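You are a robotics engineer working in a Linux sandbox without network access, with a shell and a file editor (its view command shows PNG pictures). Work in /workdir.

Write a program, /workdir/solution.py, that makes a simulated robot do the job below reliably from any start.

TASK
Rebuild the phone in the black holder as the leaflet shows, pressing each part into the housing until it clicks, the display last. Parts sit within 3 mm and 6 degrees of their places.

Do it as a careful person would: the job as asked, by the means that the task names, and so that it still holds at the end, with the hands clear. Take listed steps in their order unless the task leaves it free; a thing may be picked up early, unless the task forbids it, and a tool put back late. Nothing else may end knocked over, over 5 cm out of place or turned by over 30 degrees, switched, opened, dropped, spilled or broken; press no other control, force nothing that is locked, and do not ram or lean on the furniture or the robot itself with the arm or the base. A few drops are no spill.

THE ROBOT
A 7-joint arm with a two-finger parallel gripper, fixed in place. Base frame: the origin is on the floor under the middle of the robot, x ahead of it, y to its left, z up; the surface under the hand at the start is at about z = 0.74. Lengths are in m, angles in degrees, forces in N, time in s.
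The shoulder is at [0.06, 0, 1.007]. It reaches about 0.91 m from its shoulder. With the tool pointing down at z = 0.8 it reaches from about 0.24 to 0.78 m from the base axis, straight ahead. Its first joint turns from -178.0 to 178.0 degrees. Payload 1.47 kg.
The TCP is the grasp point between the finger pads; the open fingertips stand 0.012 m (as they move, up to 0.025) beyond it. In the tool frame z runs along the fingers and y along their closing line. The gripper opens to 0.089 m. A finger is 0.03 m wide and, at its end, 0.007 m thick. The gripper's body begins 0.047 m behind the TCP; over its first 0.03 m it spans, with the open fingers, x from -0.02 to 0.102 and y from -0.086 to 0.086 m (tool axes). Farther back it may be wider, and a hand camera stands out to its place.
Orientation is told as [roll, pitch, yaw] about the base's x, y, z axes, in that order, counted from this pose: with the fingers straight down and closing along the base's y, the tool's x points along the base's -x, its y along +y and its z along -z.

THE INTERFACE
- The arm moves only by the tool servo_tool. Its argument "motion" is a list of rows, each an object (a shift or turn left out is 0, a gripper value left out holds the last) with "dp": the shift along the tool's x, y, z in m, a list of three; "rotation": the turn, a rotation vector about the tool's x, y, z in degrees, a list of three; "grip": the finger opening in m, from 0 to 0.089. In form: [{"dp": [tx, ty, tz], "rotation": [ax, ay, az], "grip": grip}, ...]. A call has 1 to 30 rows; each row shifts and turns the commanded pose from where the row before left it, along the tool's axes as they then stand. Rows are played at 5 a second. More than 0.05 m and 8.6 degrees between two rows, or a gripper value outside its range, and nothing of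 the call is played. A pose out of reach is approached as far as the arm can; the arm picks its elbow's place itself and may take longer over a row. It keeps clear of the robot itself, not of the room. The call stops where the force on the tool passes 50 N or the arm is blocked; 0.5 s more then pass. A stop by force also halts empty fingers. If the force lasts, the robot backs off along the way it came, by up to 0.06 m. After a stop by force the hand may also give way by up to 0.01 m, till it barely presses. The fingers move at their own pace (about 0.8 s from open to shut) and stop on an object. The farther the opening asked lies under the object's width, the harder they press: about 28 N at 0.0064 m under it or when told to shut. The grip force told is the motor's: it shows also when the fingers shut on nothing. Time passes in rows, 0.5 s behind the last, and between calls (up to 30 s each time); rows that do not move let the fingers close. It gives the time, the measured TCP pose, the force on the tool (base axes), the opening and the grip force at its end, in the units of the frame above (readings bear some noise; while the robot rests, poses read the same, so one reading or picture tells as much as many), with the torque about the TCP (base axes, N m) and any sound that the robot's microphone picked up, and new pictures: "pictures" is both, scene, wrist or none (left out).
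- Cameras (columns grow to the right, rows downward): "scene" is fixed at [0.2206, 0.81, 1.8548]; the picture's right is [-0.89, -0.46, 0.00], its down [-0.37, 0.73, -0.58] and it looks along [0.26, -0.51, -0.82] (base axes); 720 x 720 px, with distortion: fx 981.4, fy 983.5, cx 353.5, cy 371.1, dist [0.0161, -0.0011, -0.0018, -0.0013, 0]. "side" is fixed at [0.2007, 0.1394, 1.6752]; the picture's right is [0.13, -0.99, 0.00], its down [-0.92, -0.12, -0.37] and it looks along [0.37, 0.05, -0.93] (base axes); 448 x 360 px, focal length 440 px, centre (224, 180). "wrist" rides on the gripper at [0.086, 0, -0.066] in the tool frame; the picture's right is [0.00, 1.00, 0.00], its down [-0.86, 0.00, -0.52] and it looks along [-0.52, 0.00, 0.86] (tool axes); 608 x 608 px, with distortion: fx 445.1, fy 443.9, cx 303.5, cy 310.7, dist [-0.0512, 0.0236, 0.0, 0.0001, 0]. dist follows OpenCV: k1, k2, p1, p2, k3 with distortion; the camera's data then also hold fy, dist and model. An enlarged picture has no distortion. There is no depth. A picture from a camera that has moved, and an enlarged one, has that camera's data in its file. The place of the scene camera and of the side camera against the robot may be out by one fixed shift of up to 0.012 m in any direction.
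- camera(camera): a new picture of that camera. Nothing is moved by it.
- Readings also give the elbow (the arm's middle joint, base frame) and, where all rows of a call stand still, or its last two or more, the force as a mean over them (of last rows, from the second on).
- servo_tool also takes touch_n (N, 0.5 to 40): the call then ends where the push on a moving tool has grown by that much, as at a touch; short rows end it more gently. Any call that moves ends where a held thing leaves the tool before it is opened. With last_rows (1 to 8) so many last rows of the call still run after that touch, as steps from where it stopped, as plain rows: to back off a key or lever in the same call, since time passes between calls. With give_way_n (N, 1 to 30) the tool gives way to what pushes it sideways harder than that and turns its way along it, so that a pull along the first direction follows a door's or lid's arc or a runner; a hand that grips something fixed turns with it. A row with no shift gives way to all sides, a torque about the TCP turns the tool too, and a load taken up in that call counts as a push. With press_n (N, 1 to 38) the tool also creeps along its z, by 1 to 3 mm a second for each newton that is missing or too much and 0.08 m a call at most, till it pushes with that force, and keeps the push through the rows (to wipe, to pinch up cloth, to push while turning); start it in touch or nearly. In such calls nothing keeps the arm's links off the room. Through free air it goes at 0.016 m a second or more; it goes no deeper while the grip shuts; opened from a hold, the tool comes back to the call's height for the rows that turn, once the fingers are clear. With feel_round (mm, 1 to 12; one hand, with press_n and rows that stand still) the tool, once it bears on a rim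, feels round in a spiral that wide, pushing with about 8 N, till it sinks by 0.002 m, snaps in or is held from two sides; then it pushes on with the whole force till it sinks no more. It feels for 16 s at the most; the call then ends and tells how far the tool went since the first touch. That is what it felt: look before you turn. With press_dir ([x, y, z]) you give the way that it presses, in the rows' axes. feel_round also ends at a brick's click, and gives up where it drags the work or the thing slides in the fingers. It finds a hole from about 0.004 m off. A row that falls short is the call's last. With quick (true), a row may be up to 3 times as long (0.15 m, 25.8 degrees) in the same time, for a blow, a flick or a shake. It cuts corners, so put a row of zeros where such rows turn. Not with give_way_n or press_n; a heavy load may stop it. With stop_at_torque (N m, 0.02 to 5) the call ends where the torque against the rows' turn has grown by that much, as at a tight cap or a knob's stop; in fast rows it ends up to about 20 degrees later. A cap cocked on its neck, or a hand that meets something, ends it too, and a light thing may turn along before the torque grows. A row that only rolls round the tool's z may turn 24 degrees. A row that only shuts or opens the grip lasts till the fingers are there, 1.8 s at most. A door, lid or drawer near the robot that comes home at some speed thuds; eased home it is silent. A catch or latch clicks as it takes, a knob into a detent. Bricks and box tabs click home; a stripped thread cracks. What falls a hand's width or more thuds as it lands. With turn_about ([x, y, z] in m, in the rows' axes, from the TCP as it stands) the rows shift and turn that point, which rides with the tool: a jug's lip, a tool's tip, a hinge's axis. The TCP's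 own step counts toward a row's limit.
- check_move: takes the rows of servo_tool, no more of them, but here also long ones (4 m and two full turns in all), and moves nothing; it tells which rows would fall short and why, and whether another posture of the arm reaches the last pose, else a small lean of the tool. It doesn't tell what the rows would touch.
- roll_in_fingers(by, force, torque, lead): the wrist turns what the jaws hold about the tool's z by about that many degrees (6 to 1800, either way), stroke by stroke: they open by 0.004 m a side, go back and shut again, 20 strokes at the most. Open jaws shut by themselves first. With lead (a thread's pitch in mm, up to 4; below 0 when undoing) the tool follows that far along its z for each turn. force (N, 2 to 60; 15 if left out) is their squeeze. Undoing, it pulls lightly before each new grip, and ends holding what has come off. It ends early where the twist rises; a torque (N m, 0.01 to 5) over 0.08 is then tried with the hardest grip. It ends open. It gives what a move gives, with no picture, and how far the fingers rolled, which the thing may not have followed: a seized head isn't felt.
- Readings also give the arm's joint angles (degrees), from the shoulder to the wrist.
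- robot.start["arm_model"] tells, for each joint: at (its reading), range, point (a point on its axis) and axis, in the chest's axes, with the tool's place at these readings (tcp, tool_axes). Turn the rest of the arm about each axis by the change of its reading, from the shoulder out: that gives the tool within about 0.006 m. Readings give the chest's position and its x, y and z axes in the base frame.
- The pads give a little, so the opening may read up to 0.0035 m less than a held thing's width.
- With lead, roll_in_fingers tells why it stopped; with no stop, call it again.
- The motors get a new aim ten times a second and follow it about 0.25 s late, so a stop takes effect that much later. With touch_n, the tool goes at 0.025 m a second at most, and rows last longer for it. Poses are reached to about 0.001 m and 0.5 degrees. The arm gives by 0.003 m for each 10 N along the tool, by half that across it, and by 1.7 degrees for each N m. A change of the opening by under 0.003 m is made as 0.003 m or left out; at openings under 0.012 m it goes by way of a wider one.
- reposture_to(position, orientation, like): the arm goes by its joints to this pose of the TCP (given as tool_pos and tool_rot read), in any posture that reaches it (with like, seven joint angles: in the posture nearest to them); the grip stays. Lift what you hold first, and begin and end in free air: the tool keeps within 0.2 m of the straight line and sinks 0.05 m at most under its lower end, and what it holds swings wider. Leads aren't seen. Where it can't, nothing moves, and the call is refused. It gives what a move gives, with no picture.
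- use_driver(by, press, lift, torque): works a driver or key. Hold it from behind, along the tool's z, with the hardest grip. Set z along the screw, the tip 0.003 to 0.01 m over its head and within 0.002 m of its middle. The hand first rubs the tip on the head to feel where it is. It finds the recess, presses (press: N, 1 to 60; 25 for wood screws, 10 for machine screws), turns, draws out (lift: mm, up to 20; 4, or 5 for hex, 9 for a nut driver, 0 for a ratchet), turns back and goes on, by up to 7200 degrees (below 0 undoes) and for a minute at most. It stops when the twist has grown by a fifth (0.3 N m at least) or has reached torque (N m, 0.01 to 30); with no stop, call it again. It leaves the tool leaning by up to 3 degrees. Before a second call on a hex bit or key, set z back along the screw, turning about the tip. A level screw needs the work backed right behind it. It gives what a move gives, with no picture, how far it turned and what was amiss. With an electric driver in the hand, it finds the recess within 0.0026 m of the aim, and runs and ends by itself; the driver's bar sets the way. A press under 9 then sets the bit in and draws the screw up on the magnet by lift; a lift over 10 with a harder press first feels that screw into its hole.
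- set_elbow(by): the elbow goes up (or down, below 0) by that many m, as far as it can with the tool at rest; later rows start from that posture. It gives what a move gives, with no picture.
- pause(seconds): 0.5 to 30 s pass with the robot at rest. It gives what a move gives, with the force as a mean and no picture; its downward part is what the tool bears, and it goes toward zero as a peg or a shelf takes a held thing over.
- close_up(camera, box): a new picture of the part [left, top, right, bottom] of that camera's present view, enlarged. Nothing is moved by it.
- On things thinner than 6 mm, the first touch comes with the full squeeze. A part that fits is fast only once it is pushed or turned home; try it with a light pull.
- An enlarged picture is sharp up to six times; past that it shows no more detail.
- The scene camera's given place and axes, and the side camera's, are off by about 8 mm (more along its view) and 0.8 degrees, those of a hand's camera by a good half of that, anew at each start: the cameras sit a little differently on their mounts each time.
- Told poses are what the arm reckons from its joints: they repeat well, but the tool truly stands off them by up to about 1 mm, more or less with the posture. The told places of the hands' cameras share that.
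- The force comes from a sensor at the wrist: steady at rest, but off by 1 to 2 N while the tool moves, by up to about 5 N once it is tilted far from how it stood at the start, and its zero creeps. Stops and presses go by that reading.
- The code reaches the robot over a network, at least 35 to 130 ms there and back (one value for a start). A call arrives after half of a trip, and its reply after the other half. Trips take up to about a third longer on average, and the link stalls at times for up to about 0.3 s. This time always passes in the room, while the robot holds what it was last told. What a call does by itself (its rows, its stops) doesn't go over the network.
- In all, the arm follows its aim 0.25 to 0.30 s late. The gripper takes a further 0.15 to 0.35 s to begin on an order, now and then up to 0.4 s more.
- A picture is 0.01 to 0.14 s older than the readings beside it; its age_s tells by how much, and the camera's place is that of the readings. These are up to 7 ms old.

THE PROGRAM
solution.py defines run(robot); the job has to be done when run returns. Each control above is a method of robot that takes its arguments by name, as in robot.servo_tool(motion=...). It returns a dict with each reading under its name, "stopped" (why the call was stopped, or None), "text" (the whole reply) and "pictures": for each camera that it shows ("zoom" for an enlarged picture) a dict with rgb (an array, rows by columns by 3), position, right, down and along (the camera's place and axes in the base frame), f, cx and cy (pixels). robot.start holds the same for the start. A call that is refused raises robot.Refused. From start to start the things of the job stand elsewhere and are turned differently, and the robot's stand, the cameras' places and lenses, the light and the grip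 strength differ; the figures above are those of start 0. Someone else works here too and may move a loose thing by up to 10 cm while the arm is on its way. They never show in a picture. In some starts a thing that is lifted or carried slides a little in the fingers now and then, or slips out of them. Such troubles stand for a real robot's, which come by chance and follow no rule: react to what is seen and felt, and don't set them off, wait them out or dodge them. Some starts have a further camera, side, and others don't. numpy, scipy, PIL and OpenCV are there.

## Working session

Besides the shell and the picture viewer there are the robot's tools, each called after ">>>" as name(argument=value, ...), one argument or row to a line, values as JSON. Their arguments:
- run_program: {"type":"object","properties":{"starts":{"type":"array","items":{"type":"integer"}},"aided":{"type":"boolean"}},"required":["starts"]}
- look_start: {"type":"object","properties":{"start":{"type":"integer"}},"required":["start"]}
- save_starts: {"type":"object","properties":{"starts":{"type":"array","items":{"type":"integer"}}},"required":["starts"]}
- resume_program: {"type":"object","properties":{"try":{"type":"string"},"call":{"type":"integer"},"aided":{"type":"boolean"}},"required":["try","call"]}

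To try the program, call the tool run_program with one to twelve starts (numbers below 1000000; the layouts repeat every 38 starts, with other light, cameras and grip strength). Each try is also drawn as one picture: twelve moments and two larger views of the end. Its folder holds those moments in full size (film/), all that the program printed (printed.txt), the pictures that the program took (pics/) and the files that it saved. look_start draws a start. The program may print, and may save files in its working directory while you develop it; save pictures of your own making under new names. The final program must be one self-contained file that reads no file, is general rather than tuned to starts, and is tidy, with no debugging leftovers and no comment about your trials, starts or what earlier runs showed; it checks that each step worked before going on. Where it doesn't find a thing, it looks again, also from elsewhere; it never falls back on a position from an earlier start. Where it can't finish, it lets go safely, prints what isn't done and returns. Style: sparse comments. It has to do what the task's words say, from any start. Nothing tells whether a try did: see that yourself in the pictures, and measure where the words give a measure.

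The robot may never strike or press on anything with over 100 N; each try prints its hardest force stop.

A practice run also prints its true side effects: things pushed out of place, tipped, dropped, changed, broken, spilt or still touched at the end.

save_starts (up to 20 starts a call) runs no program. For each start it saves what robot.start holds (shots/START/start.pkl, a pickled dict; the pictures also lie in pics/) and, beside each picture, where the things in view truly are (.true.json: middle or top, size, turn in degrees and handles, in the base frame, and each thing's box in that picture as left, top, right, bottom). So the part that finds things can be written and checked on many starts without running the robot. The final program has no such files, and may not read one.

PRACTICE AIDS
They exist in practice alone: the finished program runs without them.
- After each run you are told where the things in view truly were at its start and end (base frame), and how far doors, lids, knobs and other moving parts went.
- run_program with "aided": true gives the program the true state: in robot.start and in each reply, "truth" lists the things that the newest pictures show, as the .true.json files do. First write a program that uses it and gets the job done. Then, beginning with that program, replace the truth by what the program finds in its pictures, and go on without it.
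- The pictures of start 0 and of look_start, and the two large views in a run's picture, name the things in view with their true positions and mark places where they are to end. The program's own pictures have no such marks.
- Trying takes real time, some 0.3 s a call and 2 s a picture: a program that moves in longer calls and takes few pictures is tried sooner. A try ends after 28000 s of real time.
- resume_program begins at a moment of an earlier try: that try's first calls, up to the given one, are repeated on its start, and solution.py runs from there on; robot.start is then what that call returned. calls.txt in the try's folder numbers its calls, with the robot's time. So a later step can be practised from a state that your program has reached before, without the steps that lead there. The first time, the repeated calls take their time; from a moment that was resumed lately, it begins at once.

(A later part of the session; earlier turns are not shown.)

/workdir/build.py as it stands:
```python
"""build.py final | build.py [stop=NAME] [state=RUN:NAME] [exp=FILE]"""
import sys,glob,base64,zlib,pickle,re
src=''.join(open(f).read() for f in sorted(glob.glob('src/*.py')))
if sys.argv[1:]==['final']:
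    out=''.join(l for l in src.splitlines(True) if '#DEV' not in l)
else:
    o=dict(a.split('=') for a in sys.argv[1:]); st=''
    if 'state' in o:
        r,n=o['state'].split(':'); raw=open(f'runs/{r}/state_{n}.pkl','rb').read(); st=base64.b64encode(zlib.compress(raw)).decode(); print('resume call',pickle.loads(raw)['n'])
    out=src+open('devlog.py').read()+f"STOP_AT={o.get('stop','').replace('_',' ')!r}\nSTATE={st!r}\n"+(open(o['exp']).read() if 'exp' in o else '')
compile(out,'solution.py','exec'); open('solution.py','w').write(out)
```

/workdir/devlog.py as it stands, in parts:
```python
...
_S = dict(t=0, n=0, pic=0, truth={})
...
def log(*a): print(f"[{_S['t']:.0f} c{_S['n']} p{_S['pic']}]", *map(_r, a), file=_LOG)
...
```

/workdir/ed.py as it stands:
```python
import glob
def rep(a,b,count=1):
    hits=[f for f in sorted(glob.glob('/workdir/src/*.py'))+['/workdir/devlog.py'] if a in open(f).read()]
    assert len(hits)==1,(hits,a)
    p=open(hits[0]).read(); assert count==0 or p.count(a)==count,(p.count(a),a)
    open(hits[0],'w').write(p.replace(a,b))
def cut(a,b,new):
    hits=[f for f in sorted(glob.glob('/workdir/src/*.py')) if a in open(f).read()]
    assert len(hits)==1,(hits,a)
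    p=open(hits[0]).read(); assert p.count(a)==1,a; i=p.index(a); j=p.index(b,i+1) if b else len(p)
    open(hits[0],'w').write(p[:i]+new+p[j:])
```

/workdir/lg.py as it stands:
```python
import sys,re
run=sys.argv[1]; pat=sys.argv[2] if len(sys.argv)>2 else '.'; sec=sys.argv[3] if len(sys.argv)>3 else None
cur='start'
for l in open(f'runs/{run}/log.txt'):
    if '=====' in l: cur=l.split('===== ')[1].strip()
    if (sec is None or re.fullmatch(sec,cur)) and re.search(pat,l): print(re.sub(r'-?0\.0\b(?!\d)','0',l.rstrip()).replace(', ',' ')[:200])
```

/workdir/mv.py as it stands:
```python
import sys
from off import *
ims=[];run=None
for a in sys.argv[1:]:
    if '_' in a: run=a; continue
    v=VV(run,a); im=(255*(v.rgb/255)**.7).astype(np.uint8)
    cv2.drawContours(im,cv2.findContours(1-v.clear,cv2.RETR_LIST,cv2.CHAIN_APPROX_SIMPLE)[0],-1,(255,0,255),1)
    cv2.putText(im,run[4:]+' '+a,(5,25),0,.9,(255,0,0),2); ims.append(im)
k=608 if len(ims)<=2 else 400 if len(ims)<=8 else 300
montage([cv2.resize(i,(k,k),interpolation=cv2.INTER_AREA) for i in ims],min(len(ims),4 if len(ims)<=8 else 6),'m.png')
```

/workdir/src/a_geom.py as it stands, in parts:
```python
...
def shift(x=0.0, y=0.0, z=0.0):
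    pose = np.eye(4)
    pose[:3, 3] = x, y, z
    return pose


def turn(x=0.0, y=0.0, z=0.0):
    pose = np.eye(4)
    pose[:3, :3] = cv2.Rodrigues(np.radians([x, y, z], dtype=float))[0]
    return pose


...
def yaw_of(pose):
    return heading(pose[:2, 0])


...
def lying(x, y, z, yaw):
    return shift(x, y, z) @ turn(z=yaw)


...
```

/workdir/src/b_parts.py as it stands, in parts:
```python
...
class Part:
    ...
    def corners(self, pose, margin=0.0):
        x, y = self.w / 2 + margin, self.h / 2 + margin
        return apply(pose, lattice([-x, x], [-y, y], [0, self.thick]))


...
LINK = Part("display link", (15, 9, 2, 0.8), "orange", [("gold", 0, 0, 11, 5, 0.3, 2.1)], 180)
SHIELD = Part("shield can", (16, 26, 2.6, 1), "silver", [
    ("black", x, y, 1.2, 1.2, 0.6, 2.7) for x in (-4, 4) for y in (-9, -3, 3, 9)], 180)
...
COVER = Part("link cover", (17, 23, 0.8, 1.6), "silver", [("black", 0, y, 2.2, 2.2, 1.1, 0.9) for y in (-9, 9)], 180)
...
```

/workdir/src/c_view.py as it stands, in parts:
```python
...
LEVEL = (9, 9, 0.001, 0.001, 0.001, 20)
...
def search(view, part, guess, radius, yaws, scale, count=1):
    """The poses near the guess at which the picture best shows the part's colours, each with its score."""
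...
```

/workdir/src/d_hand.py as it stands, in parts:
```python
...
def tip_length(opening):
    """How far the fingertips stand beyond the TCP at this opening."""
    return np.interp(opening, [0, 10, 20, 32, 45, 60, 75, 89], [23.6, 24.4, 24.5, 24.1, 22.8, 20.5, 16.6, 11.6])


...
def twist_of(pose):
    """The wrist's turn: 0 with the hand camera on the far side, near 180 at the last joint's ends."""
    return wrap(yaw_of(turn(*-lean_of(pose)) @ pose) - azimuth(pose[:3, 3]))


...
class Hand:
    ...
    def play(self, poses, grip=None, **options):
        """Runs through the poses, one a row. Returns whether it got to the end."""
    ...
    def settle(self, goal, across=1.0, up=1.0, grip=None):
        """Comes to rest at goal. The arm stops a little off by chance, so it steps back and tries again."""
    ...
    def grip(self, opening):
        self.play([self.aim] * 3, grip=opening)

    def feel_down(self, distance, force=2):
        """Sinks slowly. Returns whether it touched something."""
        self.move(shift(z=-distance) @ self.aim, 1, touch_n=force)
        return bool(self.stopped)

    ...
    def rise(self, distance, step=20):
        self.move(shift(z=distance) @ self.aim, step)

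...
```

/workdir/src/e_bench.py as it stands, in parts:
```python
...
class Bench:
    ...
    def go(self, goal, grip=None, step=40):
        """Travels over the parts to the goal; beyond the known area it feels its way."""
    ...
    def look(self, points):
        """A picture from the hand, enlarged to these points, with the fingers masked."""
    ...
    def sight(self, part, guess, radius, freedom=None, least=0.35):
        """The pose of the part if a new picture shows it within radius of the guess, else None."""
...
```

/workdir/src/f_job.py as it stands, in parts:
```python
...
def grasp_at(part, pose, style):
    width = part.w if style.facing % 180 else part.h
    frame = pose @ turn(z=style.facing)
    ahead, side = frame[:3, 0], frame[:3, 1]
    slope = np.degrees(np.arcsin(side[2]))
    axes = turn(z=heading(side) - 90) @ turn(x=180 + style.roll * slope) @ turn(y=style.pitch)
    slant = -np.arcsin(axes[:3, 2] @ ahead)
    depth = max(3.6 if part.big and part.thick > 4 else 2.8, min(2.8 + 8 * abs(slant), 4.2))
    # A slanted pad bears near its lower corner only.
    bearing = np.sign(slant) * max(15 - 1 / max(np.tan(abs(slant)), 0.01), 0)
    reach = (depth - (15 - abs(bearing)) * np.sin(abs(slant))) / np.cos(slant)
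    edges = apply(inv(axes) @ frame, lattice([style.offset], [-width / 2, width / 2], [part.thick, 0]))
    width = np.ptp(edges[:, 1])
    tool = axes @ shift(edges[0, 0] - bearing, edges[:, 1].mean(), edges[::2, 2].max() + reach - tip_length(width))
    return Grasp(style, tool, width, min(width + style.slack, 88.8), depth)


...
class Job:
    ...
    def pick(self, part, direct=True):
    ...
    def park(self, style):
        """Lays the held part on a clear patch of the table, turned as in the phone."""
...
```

>>> run_program(
  starts=[20,21,22,24,25,26,27,28,29,30,35,36],
)

```text
start 20: the program ran to its end; ended at 781 s after 644 calls; force stops 0; side effects: none; picture: runs/023_start20/film.png
truly, at the start (base frame, m): phone housing middle [0.668, 0.33, 0.755], turned -87.0 degrees; main board middle [0.67, 0.485, 0.754], turned -87.0 degrees; flat battery middle [0.694, 0.447, 0.75], turned 82.0 degrees; main camera middle [0.685, -0.006, 0.754], turned -60.0 degrees; earpiece middle [0.621, -0.034, 0.754], turned -70.0 degrees; selfie camera middle [0.707, -0.057, 0.754], turned -71.0 degrees; loudspeaker middle [0.511, 0.005, 0.754], turned -61.0 degrees; charging module middle [0.539, -0.059, 0.754], turned -72.0 degrees; vibration motor middle [0.643, -0.085, 0.754], turned -66.0 degrees; shield can middle [0.543, 0.319, 0.753], turned -85.0 degrees; display link middle [0.542, 0.374, 0.753], turned -94.0 degrees; link cover middle [0.541, 0.429, 0.752], turned -86.0 degrees; motor bracket middle [0.54, 0.488, 0.752], turned -93.0 degrees; display panel middle [0.625, 0.057, 0.752], turned -68.0 degrees; phone clip middle [0.516, 0.638, 0.788], turned -90.0 degrees; large parts board middle [0.621, 0.405, 0.746], turned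 -89.0 degrees
truly, at the end (base frame, m): phone housing middle [0.61, 0.19, 0.757], turned -90.0 degrees; main board middle [0.612, 0.172, 0.758], turned -90.0 degrees; flat battery middle [0.612, 0.201, 0.758], turned -90.0 degrees; main camera middle [0.663, 0.171, 0.758], turned -91.0 degrees; earpiece middle [0.665, 0.191, 0.758], turned -91.0 degrees; loudspeaker middle [0.558, 0.173, 0.758], turned -90.0 degrees; charging module middle [0.558, 0.194, 0.758], turned -90.0 degrees; shield can middle [0.604, 0.173, 0.76], turned -91.0 degrees; display link middle [0.64, 0.172, 0.759], turned -91.0 degrees; link cover middle [0.64, 0.172, 0.761], turned -90.0 degrees; motor bracket middle [0.558, 0.201, 0.76], turned -90.0 degrees; display panel middle [0.61, 0.19, 0.762], turned -90.0 degrees; small parts board middle [0.608, -0.018, 0.746], turned -66.0 degrees; large parts board middle [0.621, 0.405, 0.746], turned -89.0 degrees; phone leaflet middle [0.879, 0.19, 0.873], turned -90.0 degrees
Trying again: the charging module slipped out.
The phone is rebuilt.

start 21: the program ran to its end; ended at 761 s after 628 calls; force stops 0; side effects: none; picture: runs/023_start21/film.png
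truly, at the start (base frame, m): phone housing middle [0.41, -0.534, 0.755], turned 172.0 degrees; main board middle [0.561, -0.566, 0.754], turned 172.0 degrees; flat battery middle [0.558, -0.472, 0.746], turned -176.0 degrees; main camera middle [0.055, -0.596, 0.754], turned -174.0 degrees; earpiece middle [0.055, -0.526, 0.754], turned 176.0 degrees; selfie camera middle [0.0, -0.596, 0.754], turned 175.0 degrees; loudspeaker middle [0.135, -0.441, 0.754], turned -175.0 degrees; charging module middle [0.065, -0.441, 0.754], turned 174.0 degrees; vibration motor middle [0.0, -0.526, 0.754], turned -180.0 degrees; shield can middle [0.422, -0.409, 0.753], turned 174.0 degrees; display link middle [0.476, -0.419, 0.753], turned 165.0 degrees; link cover middle [0.53, -0.428, 0.752], turned 173.0 degrees; motor bracket middle [0.589, -0.439, 0.752], turned 166.0 degrees; display panel middle [0.137, -0.566, 0.752], turned 178.0 degrees; small parts board middle [0.075, -0.521, 0.746], turned -180.0 degrees; green wide plug middle [-0.263, -0.382, 0.744], turned 180.0 degrees
truly, at the end (base frame, m): phone housing middle [0.29, -0.56, 0.757], turned 180.0 degrees; main board middle [0.272, -0.562, 0.758], turned 180.0 degrees; flat battery middle [0.301, -0.562, 0.758], turned 180.0 degrees; main camera middle [0.27, -0.613, 0.758], turned 180.0 degrees; earpiece middle [0.291, -0.615, 0.758], turned 180.0 degrees; loudspeaker middle [0.273, -0.508, 0.758], turned 180.0 degrees; charging module middle [0.294, -0.508, 0.758], turned 180.0 degrees; shield can middle [0.272, -0.554, 0.76], turned 180.0 degrees; link cover middle [0.272, -0.59, 0.761], turned -180.0 degrees; motor bracket middle [0.301, -0.508, 0.76], turned -180.0 degrees; display panel middle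 [0.29, -0.56, 0.762], turned -180.0 degrees; large parts board middle [0.491, -0.503, 0.746], turned 170.0 degrees; phone leaflet middle [0.334, -0.774, 0.873], turned 178.0 degrees; small parts board middle [0.075, -0.521, 0.746], turned -180.0 degrees
The phone is rebuilt.

start 22: the program ran to its end; ended at 841 s after 645 calls; force stops 0; side effects: none; picture: runs/023_start22/film.png
truly, at the start (base frame, m): phone housing middle [0.672, 0.204, 0.755], turned -85.0 degrees; main board middle [0.669, 0.359, 0.754], turned -85.0 degrees; flat battery middle [0.585, 0.334, 0.751], turned 96.0 degrees; main camera middle [0.73, -0.129, 0.754], turned -90.0 degrees; earpiece middle [0.66, -0.122, 0.754], turned -100.0 degrees; selfie camera middle [0.724, -0.183, 0.754], turned -101.0 degrees; loudspeaker middle [0.583, -0.034, 0.754], turned -91.0 degrees; charging module middle [0.576, -0.103, 0.754], turned -102.0 degrees; vibration motor middle [0.655, -0.177, 0.754], turned -96.0 degrees; shield can middle [0.548, 0.187, 0.753], turned -83.0 degrees; display link middle [0.545, 0.242, 0.753], turned -92.0 degrees; link cover middle [0.542, 0.297, 0.752], turned -84.0 degrees; motor bracket middle [0.539, 0.357, 0.752], turned -90.0 degrees; display panel middle [0.708, -0.044, 0.752], turned -98.0 degrees; green wide plug middle [0.482, -0.463, 0.744], turned -90.0 degrees; green usb cable middle [0.402, -0.485, 0.742]
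truly, at the end (base frame, m): phone housing middle [0.66, 0.09, 0.757], turned -90.0 degrees; main board middle [0.662, 0.072, 0.758], turned -90.0 degrees; flat battery middle [0.662, 0.101, 0.758], turned -90.0 degrees; main camera middle [0.713, 0.071, 0.758], turned -90.0 degrees; earpiece middle [0.715, 0.091, 0.758], turned -90.0 degrees; loudspeaker middle [0.608, 0.073, 0.758], turned -90.0 degrees; charging module middle [0.608, 0.094, 0.758], turned -90.0 degrees; shield can middle [0.654, 0.072, 0.76], turned -90.0 degrees; link cover middle [0.69, 0.072, 0.761], turned -89.0 degrees; motor bracket middle [0.608, 0.101, 0.76], turned -89.0 degrees; display panel middle [0.66, 0.09, 0.762], turned -91.0 degrees; small parts board middle [0.657, -0.101, 0.746], turned -96.0 degrees; large parts board middle [0.623, 0.276, 0.746], turned -87.0 degrees; phone leaflet middle [0.914, 0.018, 0.873], turned -93.0 degrees
The phone is rebuilt.

start 24: the program ran to its end; ended at 818 s after 638 calls; force stops 0; side effects: none; picture: runs/023_start24/film.png
truly, at the start (base frame, m): phone housing middle [0.682, 0.403, 0.755], turned -59.0 degrees; main board middle [0.611, 0.541, 0.754], turned -60.0 degrees; flat battery middle [0.592, 0.473, 0.751], turned -16.0 degrees; main camera middle [0.725, 0.034, 0.754], turned -89.0 degrees; earpiece middle [0.656, 0.04, 0.754], turned -99.0 degrees; selfie camera middle [0.72, -0.021, 0.754], turned -100.0 degrees; loudspeaker middle [0.578, 0.127, 0.754], turned -90.0 degrees; charging module middle [0.572, 0.058, 0.754], turned -101.0 degrees; vibration motor middle [0.651, -0.015, 0.754], turned -95.0 degrees; shield can middle [0.577, 0.334, 0.753], turned -57.0 degrees; display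 link middle [0.55, 0.382, 0.753], turned -66.0 degrees; link cover middle [0.524, 0.43, 0.752], turned -58.0 degrees; motor bracket middle [0.495, 0.483, 0.752], turned -65.0 degrees; display panel middle [0.703, 0.118, 0.752], turned -97.0 degrees
truly, at the end (base frame, m): phone housing middle [0.66, 0.24, 0.757], turned -90.0 degrees; main board middle [0.662, 0.222, 0.758], turned -90.0 degrees; flat battery middle [0.662, 0.251, 0.758], turned -90.0 degrees; loudspeaker middle [0.608, 0.223, 0.758], turned -90.0 degrees; charging module middle [0.608, 0.244, 0.758], turned -90.0 degrees; shield can middle [0.654, 0.222, 0.76], turned -90.0 degrees; link cover middle [0.69, 0.222, 0.761], turned -91.0 degrees; motor bracket middle [0.608, 0.251, 0.76], turned -89.0 degrees; display panel middle [0.66, 0.24, 0.762], turned -90.0 degrees; small parts board middle [0.653, 0.06, 0.746], turned -95.0 degrees; large parts board middle [0.606, 0.447, 0.746], turned -61.0 degrees; phone leaflet middle [0.923, 0.192, 0.873], turned -93.0 degrees
Trying again: the battery slipped out.
The phone is rebuilt.

start 25: the program ran to its end; ended at 878 s after 677 calls; force stops 0; side effects: none; picture: runs/023_start25/film.png
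truly, at the start (base frame, m): phone housing middle [0.59, 0.342, 0.755], turned -69.0 degrees; main board middle [0.543, 0.49, 0.754], turned -69.0 degrees; flat battery middle [0.604, 0.14, 0.756], turned -6.0 degrees; main camera middle [0.7, -0.025, 0.754], turned -84.0 degrees; earpiece middle [0.63, -0.025, 0.754], turned -94.0 degrees; selfie camera middle [0.7, -0.08, 0.754], turned -95.0 degrees; loudspeaker middle [0.545, 0.055, 0.754], turned -85.0 degrees; charging module middle [0.545, -0.015, 0.754], turned -96.0 degrees; vibration motor middle [0.63, -0.08, 0.754], turned -90.0 degrees; shield can middle [0.475, 0.291, 0.753], turned -67.0 degrees; display link middle [0.457, 0.343, 0.753], turned -76.0 degrees; link cover middle [0.439, 0.395, 0.752], turned -68.0 degrees; motor bracket middle [0.419, 0.451, 0.752], turned -75.0 degrees; display panel middle [0.67, 0.057, 0.752], turned -92.0 degrees; large parts board middle [0.523, 0.398, 0.746], turned -71.0 degrees; small parts board middle [0.625, -0.005, 0.746], turned -90.0 degrees
truly, at the end (base frame, m): phone housing middle [0.61, 0.19, 0.757], turned -90.0 degrees; main board middle [0.612, 0.172, 0.758], turned -90.0 degrees; flat battery middle [0.612, 0.201, 0.758], turned -90.0 degrees; main camera middle [0.663, 0.171, 0.758], turned -90.0 degrees; earpiece middle [0.665, 0.191, 0.758], turned -90.0 degrees; loudspeaker middle [0.558, 0.173, 0.758], turned -90.0 degrees; charging module middle [0.558, 0.194, 0.758], turned -89.0 degrees; shield can middle [0.604, 0.172, 0.76], turned -90.0 degrees; display link middle [0.64, 0.172, 0.759], turned -94.0 degrees; link cover middle [0.64, 0.172, 0.761], turned -90.0 degrees; motor bracket middle [0.558, 0.201, 0.76], turned -90.0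 degrees; display panel middle [0.61, 0.19, 0.762], turned -90.0 degrees; small parts board middle [0.625, -0.005, 0.746], turned -90.0 degrees; large parts board middle [0.523, 0.398, 0.746], turned -71.0 degrees; phone leaflet middle [0.868, 0.153, 0.873], turned -91.0 degrees
Trying again: something is in the fingers' way at the battery.
Trying again: the main board slipped out.
The phone is rebuilt.

start 26: the program ran to its end; ended at 829 s after 649 calls; force stops 0; side effects: none; picture: runs/023_start26/film.png
truly, at the start (base frame, m): phone housing middle [0.35, -0.513, 0.755], turned -157.0 degrees; main board middle [0.497, -0.464, 0.754], turned -157.0 degrees; flat battery middle [0.445, -0.385, 0.751], turned 166.0 degrees; main camera middle [-0.015, -0.539, 0.754], turned 173.0 degrees; earpiece middle [0.001, -0.47, 0.754], turned 163.0 degrees; selfie camera middle [-0.069, -0.526, 0.754], turned 162.0 degrees; loudspeaker middle [0.098, -0.406, 0.754], turned 172.0 degrees; charging module middle [0.03, -0.39, 0.754], turned 161.0 degrees; vibration motor middle [-0.053, -0.458, 0.754], turned 167.0 degrees; shield can middle [0.297, -0.4, 0.753], turned -155.0 degrees; display link middle [0.348, -0.38, 0.753], turned -164.0 degrees; link cover middle [0.4, -0.361, 0.752], turned -156.0 degrees; motor bracket middle [0.456, -0.34, 0.752], turned -163.0 degrees; display panel middle [0.072, -0.528, 0.752], turned 165.0 degrees; small parts board middle [0.021, -0.47, 0.746], turned 167.0 degrees; large parts board middle [0.405, -0.445, 0.746], turned -159.0 degrees
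truly, at the end (base frame, m): phone housing middle [0.19, -0.56, 0.757], turned -180.0 degrees; main board middle [0.172, -0.563, 0.758], turned -180.0 degrees; flat battery middle [0.201, -0.563, 0.758], turned -180.0 degrees; main camera middle [0.17, -0.614, 0.758], turned 180.0 degrees; earpiece middle [0.191, -0.615, 0.758], turned -179.0 degrees; loudspeaker middle [0.173, -0.509, 0.758], turned -178.0 degrees; charging module middle [0.194, -0.509, 0.758], turned 180.0 degrees; shield can middle [0.172, -0.555, 0.76], turned 180.0 degrees; link cover middle [0.172, -0.591, 0.761], turned 179.0 degrees; motor bracket middle [0.201, -0.509, 0.76], turned 180.0 degrees; display panel middle [0.19, -0.56, 0.762], turned -180.0 degrees; small parts board middle [0.021, -0.47, 0.746], turned 167.0 degrees; phone leaflet middle [0.208, -0.799, 0.873], turned -175.0 degrees; large parts board middle [0.405, -0.445, 0.746], turned -159.0 degrees
The phone is rebuilt.

start 27: the program ran to its end; ended at 878 s after 704 calls; force stops 0; side effects: none; picture: runs/023_start27/film.png
truly, at the start (base frame, m): phone housing middle [0.647, 0.352, 0.755], turned -67.0 degrees; main board middle [0.596, 0.498, 0.754], turned -67.0 degrees; flat battery middle [0.586, 0.487, 0.757], turned 79.0 degrees; main camera middle [0.681, -0.008, 0.754], turned -61.0 degrees; earpiece middle [0.617, -0.036, 0.754], turned -71.0 degrees; selfie camera middle [0.703, -0.058, 0.754], turned -72.0 degrees; loudspeaker middle [0.507, 0.004, 0.754], turned -62.0 degrees; charging module middle [0.535, -0.06, 0.754], turned -73.0 degrees; vibration motor middle [0.639, -0.086, 0.754], turned -67.0 degrees; shield can middle [0.534, 0.298, 0.753], turned -65.0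 degrees; display link middle [0.514, 0.349, 0.753], turned -74.0 degrees; link cover middle [0.494, 0.401, 0.752], turned -66.0 degrees; motor bracket middle [0.473, 0.457, 0.752], turned -73.0 degrees; display panel middle [0.621, 0.055, 0.752], turned -69.0 degrees; large parts board middle [0.578, 0.406, 0.746], turned -69.0 degrees
truly, at the end (base frame, m): phone housing middle [0.66, 0.19, 0.757], turned -90.0 degrees; main board middle [0.662, 0.173, 0.758], turned -90.0 degrees; flat battery middle [0.662, 0.202, 0.758], turned -90.0 degrees; main camera middle [0.713, 0.171, 0.758], turned -90.0 degrees; earpiece middle [0.715, 0.191, 0.758], turned -90.0 degrees; loudspeaker middle [0.608, 0.173, 0.758], turned -90.0 degrees; charging module middle [0.608, 0.194, 0.758], turned -90.0 degrees; shield can middle [0.654, 0.173, 0.76], turned -90.0 degrees; link cover middle [0.69, 0.173, 0.761], turned -91.0 degrees; motor bracket middle [0.608, 0.201, 0.76], turned -90.0 degrees; display panel middle [0.66, 0.19, 0.762], turned -90.0 degrees; small parts board middle [0.605, -0.019, 0.746], turned -67.0 degrees; large parts board middle [0.578, 0.406, 0.746], turned -69.0 degrees; phone leaflet middle [0.912, 0.157, 0.873], turned -86.0 degrees
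Trying again: the shield can slipped out.
The phone is rebuilt.

start 28: the program ran to its end; ended at 842 s after 668 calls; force stops 0; side effects: none; picture: runs/023_start28/film.png
truly, at the start (base frame, m): phone housing middle [0.712, 0.338, 0.755], turned -58.0 degrees; main board middle [0.64, 0.475, 0.754], turned -58.0 degrees; flat battery middle [0.626, 0.501, 0.751], turned 110.0 degrees; main camera middle [0.718, -0.121, 0.754], turned -91.0 degrees; earpiece middle [0.648, -0.112, 0.754], turned -101.0 degrees; selfie camera middle [0.71, -0.176, 0.754], turned -102.0 degrees; loudspeaker middle [0.574, -0.022, 0.754], turned -92.0 degrees; charging module middle [0.565, -0.092, 0.754], turned -103.0 degrees; vibration motor middle [0.641, -0.167, 0.754], turned -97.0 degrees; shield can middle [0.608, 0.267, 0.753], turned -56.0 degrees; display link middle [0.581, 0.315, 0.753], turned -65.0 degrees; link cover middle [0.554, 0.363, 0.752], turned -57.0 degrees; motor bracket middle [0.524, 0.415, 0.752], turned -64.0 degrees; display panel middle [0.698, -0.036, 0.752], turned -99.0 degrees; phone clip middle [0.566, 0.588, 0.788], turned -90.0 degrees; red button middle [0.57, 0.636, 0.749], turned -90.0 degrees
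truly, at the end (base frame, m): phone housing middle [0.66, 0.14, 0.757], turned -90.0 degrees; main board middle [0.662, 0.123, 0.758], turned -90.0 degrees; flat battery middle [0.662, 0.152, 0.758], turned -90.0 degrees; main camera middle [0.713, 0.121, 0.758], turned -90.0 degrees; earpiece middle [0.715, 0.141, 0.758], turned -89.0 degrees; loudspeaker middle [0.608, 0.123, 0.758], turned -90.0 degrees; charging module middle [0.608, 0.144, 0.758], turned -90.0 degrees; shield can middle [0.654, 0.123, 0.76], turned -90.0 degrees; display link middle [0.69, 0.123, 0.759], turned -91.0 degrees; link cover middle [0.69, 0.123, 0.761], turned -91.0 degrees; motor bracket middle [0.608, 0.151, 0.76], turned -90.0 degrees; display panel middle [0.66, 0.14, 0.762], turned -90.0 degrees; small parts board middle [0.646, -0.092, 0.746], turned -97.0 degrees; large parts board middle [0.636, 0.381, 0.746], turned -60.0 degrees; phone leaflet middle [0.924, 0.148, 0.873], turned -90.0 degrees
The phone is rebuilt.

start 29: the program ran to its end; ended at 530 s after 397 calls; force stops 0; side effects: none; picture: runs/023_start29/film.png
truly, at the start (base frame, m): phone housing middle [0.69, 0.28, 0.755], turned -63.0 degrees; main board middle [0.628, 0.423, 0.754], turned -63.0 degrees; flat battery middle [0.638, 0.01, 0.757], turned 180.0 degrees; main camera middle [0.708, -0.129, 0.754], turned -92.0 degrees; earpiece middle [0.639, -0.119, 0.754], turned -102.0 degrees; selfie camera middle [0.7, -0.183, 0.754], turned -103.0 degrees; loudspeaker middle [0.566, -0.028, 0.754], turned -93.0 degrees; charging module middle [0.556, -0.097, 0.754], turned -104.0 degrees; vibration motor middle [0.631, -0.174, 0.754], turned -98.0 degrees; shield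 can middle [0.581, 0.218, 0.753], turned -61.0 degrees; display link middle [0.558, 0.268, 0.753], turned -70.0 degrees; link cover middle [0.534, 0.317, 0.752], turned -62.0 degrees; motor bracket middle [0.509, 0.372, 0.752], turned -69.0 degrees; display panel middle [0.69, -0.044, 0.752], turned -100.0 degrees
truly, at the end (base frame, m): phone housing middle [0.66, 0.09, 0.757], turned -90.0 degrees; main board middle [0.662, 0.072, 0.758], turned -90.0 degrees; flat battery middle [0.662, 0.101, 0.758], turned -90.0 degrees; main camera middle [0.713, 0.07, 0.758], turned -93.0 degrees; earpiece middle [0.715, 0.091, 0.758], turned -90.0 degrees; selfie camera middle [0.715, 0.11, 0.758], turned -90.0 degrees; loudspeaker middle [0.566, -0.028, 0.754], turned -93.0 degrees; charging module middle [0.556, -0.097, 0.754], turned -104.0 degrees; vibration motor middle [0.651, -0.038, 0.756], turned -25.0 degrees; shield can middle [0.581, 0.218, 0.753], turned -61.0 degrees; display link middle [0.558, 0.268, 0.753], turned -70.0 degrees; link cover middle [0.534, 0.317, 0.752], turned -62.0 degrees; motor bracket middle [0.509, 0.372, 0.752], turned -69.0 degrees; display panel middle [0.69, -0.044, 0.752], turned -100.0 degrees; phone leaflet middle [0.954, 0.066, 0.873], turned -90.0 degrees; large parts board middle [0.617, 0.329, 0.746], turned -65.0 degrees
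Trying again: the main board slipped out.
Trying again: the vibration motor slipped out.
Trying again: the hand did not get where it was going.
Trying again: the hand did not get where it was going.
Trying again: the hand did not get where it was going.
Trying again: the hand did not get where it was going.
Trying again: the hand did not get where it was going.
Stopped: a step kept failing.

start 30: the program ran to its end; ended at 920 s after 690 calls; force stops 0; side effects: none; picture: runs/023_start30/film.png
truly, at the start (base frame, m): phone housing middle [0.668, 0.29, 0.755], turned -103.0 degrees; main board middle [0.712, 0.439, 0.754], turned -103.0 degrees; flat battery middle [0.611, 0.425, 0.752], turned 118.0 degrees; main camera middle [0.667, -0.115, 0.754], turned -101.0 degrees; earpiece middle [0.6, -0.095, 0.754], turned -111.0 degrees; selfie camera middle [0.651, -0.168, 0.754], turned -112.0 degrees; loudspeaker middle [0.542, 0.007, 0.754], turned -102.0 degrees; charging module middle [0.522, -0.06, 0.754], turned -113.0 degrees; vibration motor middle [0.584, -0.147, 0.754], turned -107.0 degrees; shield can middle [0.545, 0.312, 0.753], turned -101.0 degrees; display link middle [0.559, 0.365, 0.753], turned -110.0 degrees; link cover middle [0.572, 0.418, 0.752], turned -101.0 degrees; motor bracket middle [0.588, 0.476, 0.752], turned -109.0 degrees; display panel middle [0.662, -0.028, 0.752], turned -109.0 degrees; small parts board middle [0.601, -0.074, 0.746], turned -107.0 degrees
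truly, at the end (base frame, m): phone housing middle [0.66, 0.14, 0.757], turned -90.0 degrees; main board middle [0.663, 0.123, 0.758], turned -90.0 degrees; flat battery middle [0.663, 0.152, 0.758], turned -90.0 degrees; main camera middle [0.714, 0.121, 0.758], turned -91.0 degrees; earpiece middle [0.715, 0.142, 0.758], turned -91.0 degrees; selfie camera middle [0.715, 0.161, 0.758], turned -90.0 degrees; loudspeaker middle [0.609, 0.123, 0.758], turned -89.0 degrees; charging module middle [0.609, 0.144, 0.758], turned -90.0 degrees; vibration motor middle [0.609, 0.161, 0.758], turned -9.0 degrees; shield can middle [0.655, 0.123, 0.76], turned -90.0 degrees; display link middle [0.691, 0.123, 0.759], turned -91.0 degrees; link cover middle [0.572, 0.418, 0.752], turned -101.0 degrees; motor bracket middle [0.609, 0.151, 0.76], turned -90.0 degrees; display panel middle [0.662, -0.028, 0.752], turned -109.0 degrees; small parts board middle [0.601, -0.074, 0.746], turned -107.0 degrees; large parts board middle [0.644, 0.374, 0.746], turned -105.0 degrees
Trying again: the display link slipped out.
Trying again: something is in the fingers' way at the link cover.
Trying again: something is in the fingers' way at the link cover.
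Trying again: something is in the fingers' way at the link cover.
Trying again: something is in the fingers' way at the link cover.
Trying again: something is in the fingers' way at the link cover.
Trying again: something is in the fingers' way at the link cover.
Stopped: a step kept failing.

start 35: the program ran to its end; ended at 653 s after 491 calls; force stops 0; side effects: none; picture: runs/023_start35/film.png
truly, at the start (base frame, m): phone housing middle [0.645, 0.291, 0.755], turned -89.0 degrees; main board middle [0.651, 0.446, 0.754], turned -89.0 degrees; flat battery middle [0.503, 0.201, 0.742], turned 78.0 degrees; main camera middle [0.664, -0.012, 0.754], turned -86.0 degrees; earpiece middle [0.594, -0.01, 0.754], turned -96.0 degrees; selfie camera middle [0.662, -0.067, 0.754], turned -97.0 degrees; loudspeaker middle [0.511, 0.073, 0.754], turned -87.0 degrees; charging module middle [0.509, 0.003, 0.754], turned -98.0 degrees; vibration motor middle [0.592, -0.065, 0.754], turned -92.0 degrees; shield can middle [0.52, 0.282, 0.753], turned -87.0 degrees; display link middle [0.52, 0.337, 0.753], turned -96.0 degrees; link cover middle [0.521, 0.392, 0.752], turned -88.0 degrees; motor bracket middle [0.521, 0.452, 0.752], turned -95.0 degrees; display panel middle [0.636, 0.071, 0.752], turned -94.0 degrees; small parts board middle [0.59, 0.011, 0.746], turned -92.0 degrees; green wide plug middle [0.482, -0.363, 0.744], turned -90.0 degrees
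truly, at the end (base frame, m): phone housing middle [0.66, 0.19, 0.757], turned -90.0 degrees; main board middle [0.662, 0.173, 0.758], turned -90.0 degrees; flat battery middle [0.662, 0.202, 0.758], turned -90.0 degrees; main camera middle [0.713, 0.171, 0.758], turned -89.0 degrees; earpiece middle [0.715, 0.191, 0.758], turned -90.0 degrees; selfie camera middle [0.715, 0.211, 0.758], turned -90.0 degrees; loudspeaker middle [0.608, 0.173, 0.758], turned -89.0 degrees; charging module middle [0.608, 0.194, 0.758], turned -88.0 degrees; vibration motor middle [0.608, 0.211, 0.758], turned 0.0 degrees; shield can middle [0.52, 0.282, 0.753], turned -87.0 degrees; display link middle [0.51, 0.338, 0.745], turned -89.0 degrees; link cover middle [0.521, 0.392, 0.752], turned -88.0 degrees; motor bracket middle [0.521, 0.452, 0.752], turned -95.0 degrees; display panel middle [0.636, 0.071, 0.752], turned -94.0 degrees; phone leaflet middle [0.898, 0.072, 0.873], turned -95.0 degrees; red cased phone middle [0.676, -0.425, 0.797], turned -90.0 degrees
Trying again: the display link slipped out.
Trying again: the display link is nowhere to be seen.
Stopped: the display link is nowhere to be seen.

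start 36: the program ran to its end; ended at 848 s after 648 calls; force stops 0; side effects: none; picture: runs/023_start36/film.png
truly, at the start (base frame, m): phone housing middle [0.616, 0.344, 0.755], turned -88.0 degrees; main board middle [0.622, 0.5, 0.754], turned -87.0 degrees; flat battery middle [0.673, 0.451, 0.752], turned -156.0 degrees; main camera middle [0.741, 0.044, 0.754], turned -74.0 degrees; earpiece middle [0.672, 0.031, 0.754], turned -84.0 degrees; selfie camera middle [0.751, -0.01, 0.754], turned -85.0 degrees; loudspeaker middle [0.575, 0.095, 0.754], turned -75.0 degrees; charging module middle [0.587, 0.026, 0.754], turned -86.0 degrees; vibration motor middle [0.682, -0.023, 0.754], turned -80.0 degrees; shield can middle [0.491, 0.335, 0.753], turned -86.0 degrees; display link middle [0.491, 0.39, 0.753], turned -95.0 degrees; link cover middle [0.492, 0.445, 0.752], turned -87.0 degrees; motor bracket middle [0.492, 0.505, 0.752], turned -94.0 degrees; display panel middle [0.697, 0.119, 0.752], turned -82.0 degrees; small parts board middle [0.664, 0.05, 0.746], turned -80.0 degrees; large parts board middle [0.572, 0.42, 0.746], turned -90.0 degrees
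truly, at the end (base frame, m): phone housing middle [0.66, 0.24, 0.757], turned -90.0 degrees; main board middle [0.662, 0.222, 0.758], turned -90.0 degrees; flat battery middle [0.662, 0.251, 0.758], turned -90.0 degrees; main camera middle [0.713, 0.221, 0.758], turned -90.0 degrees; earpiece middle [0.715, 0.241, 0.758], turned -90.0 degrees; loudspeaker middle [0.608, 0.223, 0.758], turned -90.0 degrees; charging module middle [0.608, 0.244, 0.758], turned -90.0 degrees; shield can middle [0.654, 0.222, 0.76], turned -90.0 degrees; link cover middle [0.69, 0.222, 0.761], turned -90.0 degrees; motor bracket middle [0.608, 0.251, 0.76], turned -90.0 degrees; display panel middle [0.66, 0.24, 0.762], turned -90.0 degrees; small parts board middle [0.664, 0.05, 0.746], turned -80.0 degrees; large parts board middle [0.572, 0.42, 0.746], turned -90.0 degrees; phone leaflet middle [0.925, 0.209, 0.873], turned -89.0 degrees
The phone is rebuilt.
```

```bash
cd /workdir; cat > tr.py <<'EOF'
import sys,re,glob
# troubles with the moves before them
pat=sys.argv[2] if len(sys.argv)>2 else 'slipped'; nb=int(sys.argv[3]) if len(sys.argv)>3 else 3; nm=int(sys.argv[4]) if len(sys.argv)>4 else 3
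f=lambda l: re.sub(r'\s+',' ',re.sub(r'-?0\.0\b(?!\d)','0',l.rstrip()).replace(', ',' '))[:150]
for d in sorted(glob.glob(f'runs/{sys.argv[1]}*')):
    L=open(d+'/log.txt').readlines(); M=open(d+'/moves.txt').readlines(); k=0
    for i,l in enumerate(L):
        if 'TROUBLE' in l and re.search(pat,l) and k<2:
            k+=1; print('##',d[5:],f(l)); c=int(re.search(r' c(\d+)',l)[1])
            for x in L[max(i-nb,0):i]: print('  ',f(x))
            for m in [m for m in M if int(re.search(r' c(\d+)',m)[1])<=c][-nm:] if nm else []: print('     ',re.sub(r'\[[ \d-]+\]','',f(m))[:135])
EOF
python tr.py 023 slipped 2 3
```

```text
## 023_start20 [437 c354 p89] TROUBLE the charging module slipped out
   [430 c349 p88] depth 2.97 [0.07 -0.4 -0.21]
   [433 c352 p89] sight charging module [[0.87 [0.06 0.35 0 0 0 -0.68]]]
      [433.1 c351] [539.9 -59.2 800.6] tip 776.09 tw -66 F [ 0.2 -0.5 -0.5] g 18.0 7.5 
      [433.9 c353] [539.4 -59.4 807.3] tip 782.79 tw -66 F [ 0.2 -0.3 -0.4] g 18.0 6.7 
      [436.7 c354] [564.5 145.2 806.9] tip 782.37 tw -103 F [ 0. -0.5 -0.5] g 14.7 0.1  stopped in row 11: the held thing left the t
## 023_start24 [205 c154 p48] TROUBLE the battery slipped out
   [197 c148 p47] depth 3.56 [0.14 -0.11 -0.43]
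   [202 c152 p48] sight battery [[0.87 [-0.34 0.21 -0.2 -0.06 0.02 0.08]]]
      [202.2 c151] [459.8 259.3 788.3] tip 764.16 tw -34 F [ 0.1 -0.1 -0.8] g 32.0 16.0 
      [203.3 c153] [460.2 259.7 807.9] tip 783.73 tw -34 F [ 0.4 0.1 -0.5] g 32.0 15.8 
      [205.1 c154] [575.1 263.3 808.2] tip 783.79 tw -27 F [-0.3 0. -0.1] g 25.6 0.1  stopped in row 7: the held thing left the tool; 
## 023_start25 [178 c128 p42] TROUBLE the main board slipped out
   [168 c122 p42] sight main board [[0.81 [0.1 0.71 0.59 0 0 -0.01]]]
   [172 c125 p42] depth 2.93 [0 0.05 -0.21]
      [174.2 c126] [543.7 491.1 779.5] tip 754.85 tw -24 F [-0.15 0.31 1.54] g 16.0 0.5 
      [176.6 c127] [543.4 491.1 779.4] tip 754.91 tw -24 F [-0.24 0.72 3.15] g 13.2 0.1 
      [177.9 c128] [544. 490.2 799.5] tip 775.01 tw -24 F [ 0.1 0.4 -0.5] g 13.2 0.1 
## 023_start27 [666 c531 p127] TROUBLE the shield can slipped out
   [655 c523 p127] sight shield can [[1.0 [0.06 -0.16 0 0 0 0.05]]]
   [664 c529 p127] depth 2.6 [-0.28 -0.08 -0.03]
      [663.5 c529] [532.9 298. 777.1] tip 752.62 tw -8 F [-0.28 -0.08 -0.03] g 26.0 0 
      [665.3 c530] [533.7 299. 779.2] tip 754.64 tw -7 F [-0.62 0.16 2.15] g 13.2 1.7 
      [666.5 c531] [532.5 298.2 798.4] tip 773.87 tw -8 F [-0.1 -0.1 -0.2] g 12.8 0.1 
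## 023_start29 [150 c114 p40] TROUBLE the main board slipped out
   [138 c106 p40] sight main board [[0.8 [0.04 0.64 0.25 0 0 0.02]]]
   [145 c111 p40] depth 2.85 [0.05 -0.03 -0.04]
      [146.9 c112] [628.6 422.6 777.5] tip 752.92 tw -10 F [ 0. -0.06 0.04] g 19.3 7.6 
      [148.5 c113] [628.5 423. 779.8] tip 755.32 tw -9 F [-0.24 0.36 2.33] g 12.8 0.6  stopped in row 3: the held thing left the tool; 
      [149.7 c114] [628.4 422.8 801.4] tip 776.92 tw -9 F [-0.2 -0.2 -0.1] g 12.4 0.1 
## 023_start29 [452 c352 p85] TROUBLE the vibration motor slipped out
   [445 c347 p84] depth 2.9 [0.03 -0.26 0.08]
   [448 c350 p85] sight vibration motor [[0.57 [-0.05 -0.38 0 0 0 0]] [0.57 [-0.05 -0.39 0 -0.1 0 0]]]
      [448.0 c349] [ 630.7 -173.4 800.8] tip 776.34 tw 17 F [ 0.2 -0.1 0.3] g 10.8 6.6 
      [448.9 c351] [ 630.6 -173.3 806.8] tip 782.37 tw 17 F [ 0. -0.4 0.1] g 10.8 6.9 
      [451.5 c352] [628.6 28.6 807.8] tip 783.52 tw 60 F [ 0.1 -0.5 0.1] g 7.9 0.1  stopped in row 11: the held thing left the tool
## 023_start30 [616 c471 p106] TROUBLE the display link slipped out
   [600 c464 p106] sight display link [[0.69 [-0.27 -0.11 0 0 0 -0.07]]]
   [609 c469 p106] depth 2.98 [-0.39 -0.41 -0.24]
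      [609.2 c469] [558.3 364.8 775.7] tip 751.1 tw 34 F [-0.39 -0.41 -0.24] g 18.9 0 
      [615.2 c470] [558.6 365.5 778.4] tip 754.21 tw 34 F [-0.83 -0.66 1.92] g 6.0 0 
      [616.4 c471] [558.2 364.5 797.9] tip 773.72 tw 34 F [-0.4 -0.2 -0.4] g 6.0 0 
## 023_start35 [554 c422 p104] TROUBLE the display link slipped out
   [546 c417 p104] sight display link [[0.95 [0.02 0.02 0 0 0 -0.06]]]
   [551 c420 p104] depth 2.68 [0.12 0.19 0.03]
      [551.0 c420] [519.5 336.6 776.4] tip 751.85 tw 48 F [0.12 0.19 0.03] g 18.9 0.1 
      [552.6 c421] [520.6 336.7 777.5] tip 753.4 tw 49 F [0.34 0.18 1.15] g 6.0 0.8  stopped in row 3: the held thing left the too
      [553.9 c422] [519.9 337.2 799.4] tip 775.3 tw 48 F [ 0.1 0.4 -0.1] g 6.0 0 
```

```bash
cd /workdir && python tr.py 023_start30 fingers 4 4 | head -9;  python tr.py 023_start25 fingers 4 3; python lg.py 023_start29 . 'vibration motor' | sed -n 8,16p | cut -c1-150; python tr.py 023_start29 'did not' 0 3 | head -4;  python lg.py 023_start35 . 'display link' | sed -n 7,12p | cut -c1-150; python mv.py 023_start35 104 105 106 023_start29 86 87 88 023_start30 130 131
```

```text
## 023_start30 [801 c614 p138] TROUBLE something is in the fingers' way at the link cover
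   [791 c606 p137] sight link cover [[0.5 [2.52 0.82 2.93 0 0 0.06]] [0.5 [2.52 0.81 2.94 0 0 0.03]] [0.5 [2.33 0.79 3.32 0 0 0.01]]]
   [794 c608 p137] touch 6.08
   [798 c612 p138] sight link cover [[0.44 [0.17 -0.45 0 0 0 -0.55]] [0.49 [-1.31 -0.31 0 0 0 -10.09]] [0.16 [-0.4 3.77 0 0 0 -26.55]]]
   [801 c614 p138] depth 0.18 [-0.6 -0.3 0.4]
      [796.5 c610] [613. 146.4 793.3] tip 765.5 tw -9 F [-0.41 -0.35 -0.16] g 32.8 0.1 
      [797.7 c611] [612.9 146.4 793.3] tip 765.5 tw -9 F [-0.51 -0.29 -0.1 ] g 32.8 0 
      [799.4 c613] [614.4 145. 790.2] tip 762.28 tw -19 F [-0.38 -0.33 -0.4 ] g 32.8 0 
      [801.0 c614] [614.6 145.2 788.6] tip 760.69 tw -19 F [-0.6 -0.3 0.4] g 32.8 0.1  stopped in row 5: the force on the tool chan
## 023_start25 [80 c63 p30] TROUBLE something is in the fingers' way at the battery
   [65 c55 p28] plan battery [3.29 [90 -9.0 6 1 10]]
   [74 c58 p29] sight battery [[0.67 [-0.34 1.92 1.48 -1.95 0.24 -0.2]]]
   [76 c61 p30] sight battery [[0.63 [-0.04 0.03 0.34 0.23 0.08 0.01]]]
   [80 c63 p30] depth 1.83 [-0.4 0 0.9]
      [76.4 c60] [603.1 134.8 790.6] tip 765.83 tw 70 F [-0.07 0.04 -0.12] g 41.7 0 
      [77.8 c62] [602.8 134.1 787.6] tip 762.83 tw 70 F [-0.03 0.04 0.07] g 41.7 0.1 
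      [80.1 c63] [603.1 134.2 783. ] tip 758.27 tw 70 F [-0.4 0. 0.9] g 41.7 0.5  stopped in row 7: the force on the tool changed by 
[452 c352 p85] TROUBLE the vibration motor slipped out
[452 c353 p85] plan vibration motor [7.32 [180 0 -24 1 10]]
[456 c356 p86] sight vibration motor [[0 [0 0 0 0 0 0]]]
[490 c382 p95] sight vibration motor [[0.32 [-0.19 0.05 0.11 0 0 0]] [0.36 [-0.28 -0.02 0.15 0 0 0]] [0.32 [-0.2 0 0.17 0 0 0]]]
[490 c382 p95] plan vibration motor [178.94 [90 0 42 1 10]]
[499 c384 p95] TROUBLE the hand did not get where it was going
[500 c385 p95] plan vibration motor [178.94 [90 0 42 1 10]]
[507 c387 p95] TROUBLE the hand did not get where it was going
[508 c388 p95] plan vibration motor [178.94 [90 0 42 1 10]]
## 023_start29 [499 c384 p95] TROUBLE the hand did not get where it was going
      [490.2 c380] [ 789.6 81.8 1092.8] tip 1074.76 tw 0 F [-0.05 -0.27 0.04] g 88.4 0 
      [494.2 c383] [789.2 128.6 842. ] tip 814.02 tw -10 F [ 0. -0.3 0.2] g 41.2 0.1 
      [499.1 c384] [881.4 144.9 842.5] tip 814.3 tw -10 F [-5.2 -0.8 1.8] g 39.2 0  stopped in row 21: the force on the tool changed b
[554 c422 p104] TROUBLE the display link slipped out
[555 c423 p104] plan display link [1.84 [0 0 0 1 10]]
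[562 c426 p105] sight display link [[0.02 [-0.03 1.09 0.01 0 0 1.78]]]
[636 c475 p121] sight display link [[0.28 [-0.05 0.41 -0.01 0 0 4.69]] [0.33 [3.27 -0.23 -0.61 0 0 -6.67]] [0.26 [1.37 -0.21 -0.14 0 0 -7.81]]]
[636 c476 p122] sight display link [[0.3 [-3.08 -0.85 0.27 0 0 4.54]] [0.32 [-1.49 -0.68 -0.68 0 0 -6.45]] [0.31 [-1.44 -0.8 -0.01 0 0 -6.33]]]
[652 c489 p126] sight display link [[0 [-0.54 -0.94 0 0 0 -4.0]] [0 [-0.18 -1.03 0 0 0 -6.0]] [0 [-0.76 1.86 0 0 0 70]]]
```

View /workdir/m.png

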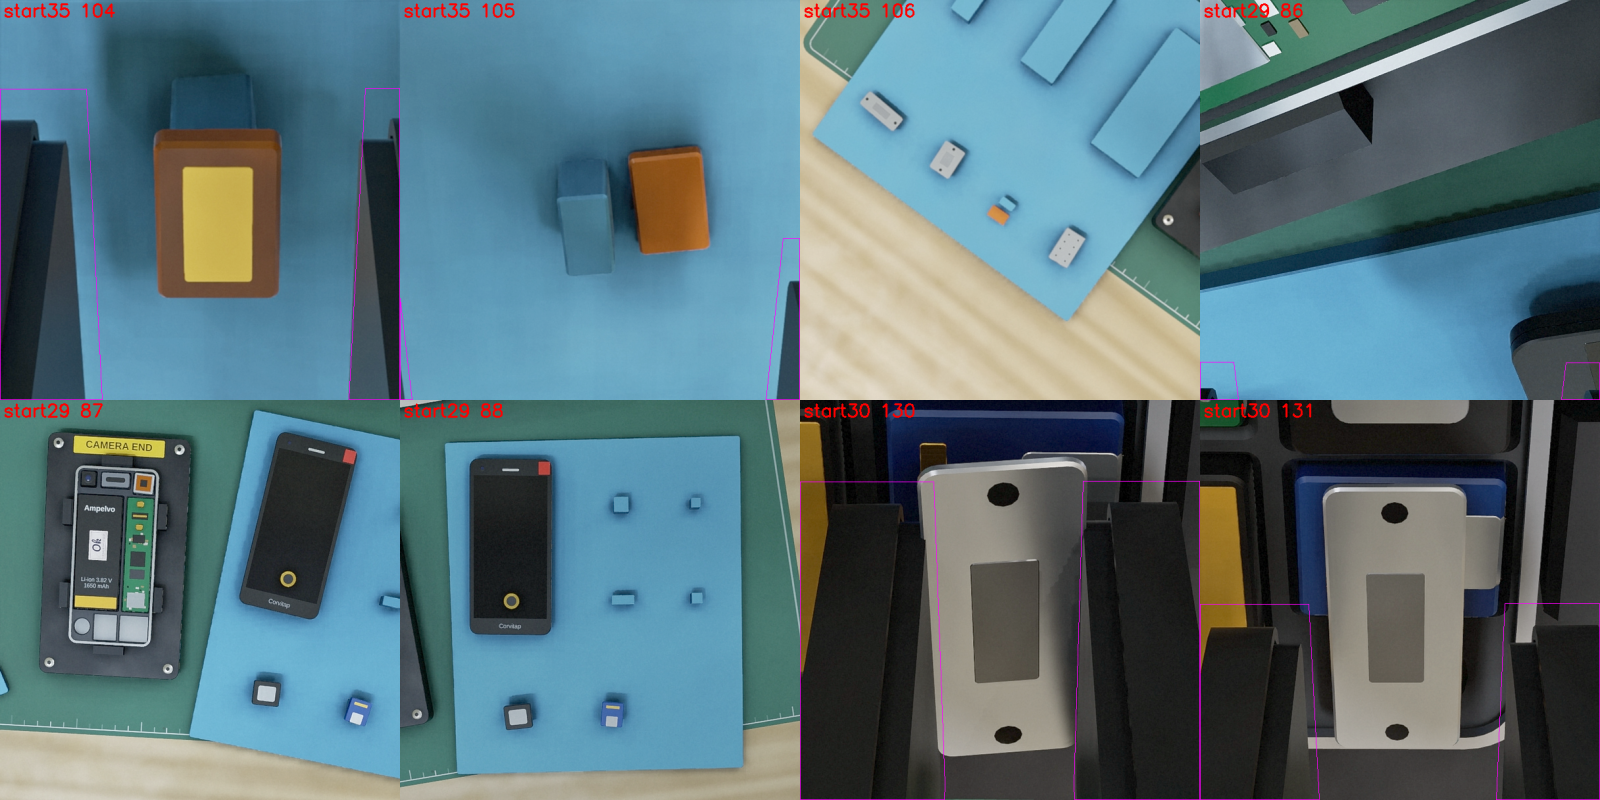

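```bash
cd /workdir && cat > e1.py <<'EOF'
from ed import *
rep('''    depth = max(3.6 if part.big and part.thick > 4 else 2.8, min(2.8 + 8 * abs(slant), 4.2))
''','''    depth = 4.3
''')
EOF
python e1.py; cat > x1.py <<'EOF'
def experiment(job):
    h,b=job.hand,job.bench
    for part in (LINK,SHIELD,COVER):
        st=job.pick(part); job.park(st)
        for pitch,push in ((0,0),(0,5),(25,0),(45,0),(45,4),(60,0)):
            pose=b.places[part]; pose=lying(*pose[:2,3],b.table,yaw_of(pose))
            f=min((0,90,180,270),key=lambda f:abs(twist_of(pose@turn(z=f)@turn(x=180))))
            w=part.w if f%180 else part.h
            def tool(): return pose@turn(z=f)@turn(x=180)@turn(y=pitch)@shift(15 if pitch else 0,0,-tip_length(w))
            b.go(shift(z=20)@tool(),grip=w+25)
            p=b.sight(part,pose,12,LEVEL)
            if p is None: print('lost'); break
            pose=b.places[part]=p
            h.settle(shift(z=5)@tool(),0.6,grip=w+5); h.grip(w+5); h.feel_down(12,1.5)
            if push: h.play([shift(z=-push/1.5)@h.aim]*3)
            h.play([h.aim]*3); a=(round(h.tip-b.table,1),round(h.force[2],1))
            h.grip(w-2); c=(round(h.tip-b.table,1),round(h.force[2],1),round(h.opening,1))
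            h.rise(15,5); b.look(part.corners(shift(z=7)@pose,12))
            print(part,w,pitch,push,a,c,round(h.opening,1),_S['pic'])
            if h.opening>w-1.2: h.feel_down(20)
            h.grip(w+6); h.rise(15)
EOF
python build.py state=023_start35:display_link exp=x1.py
```

```text
resume call 407
```

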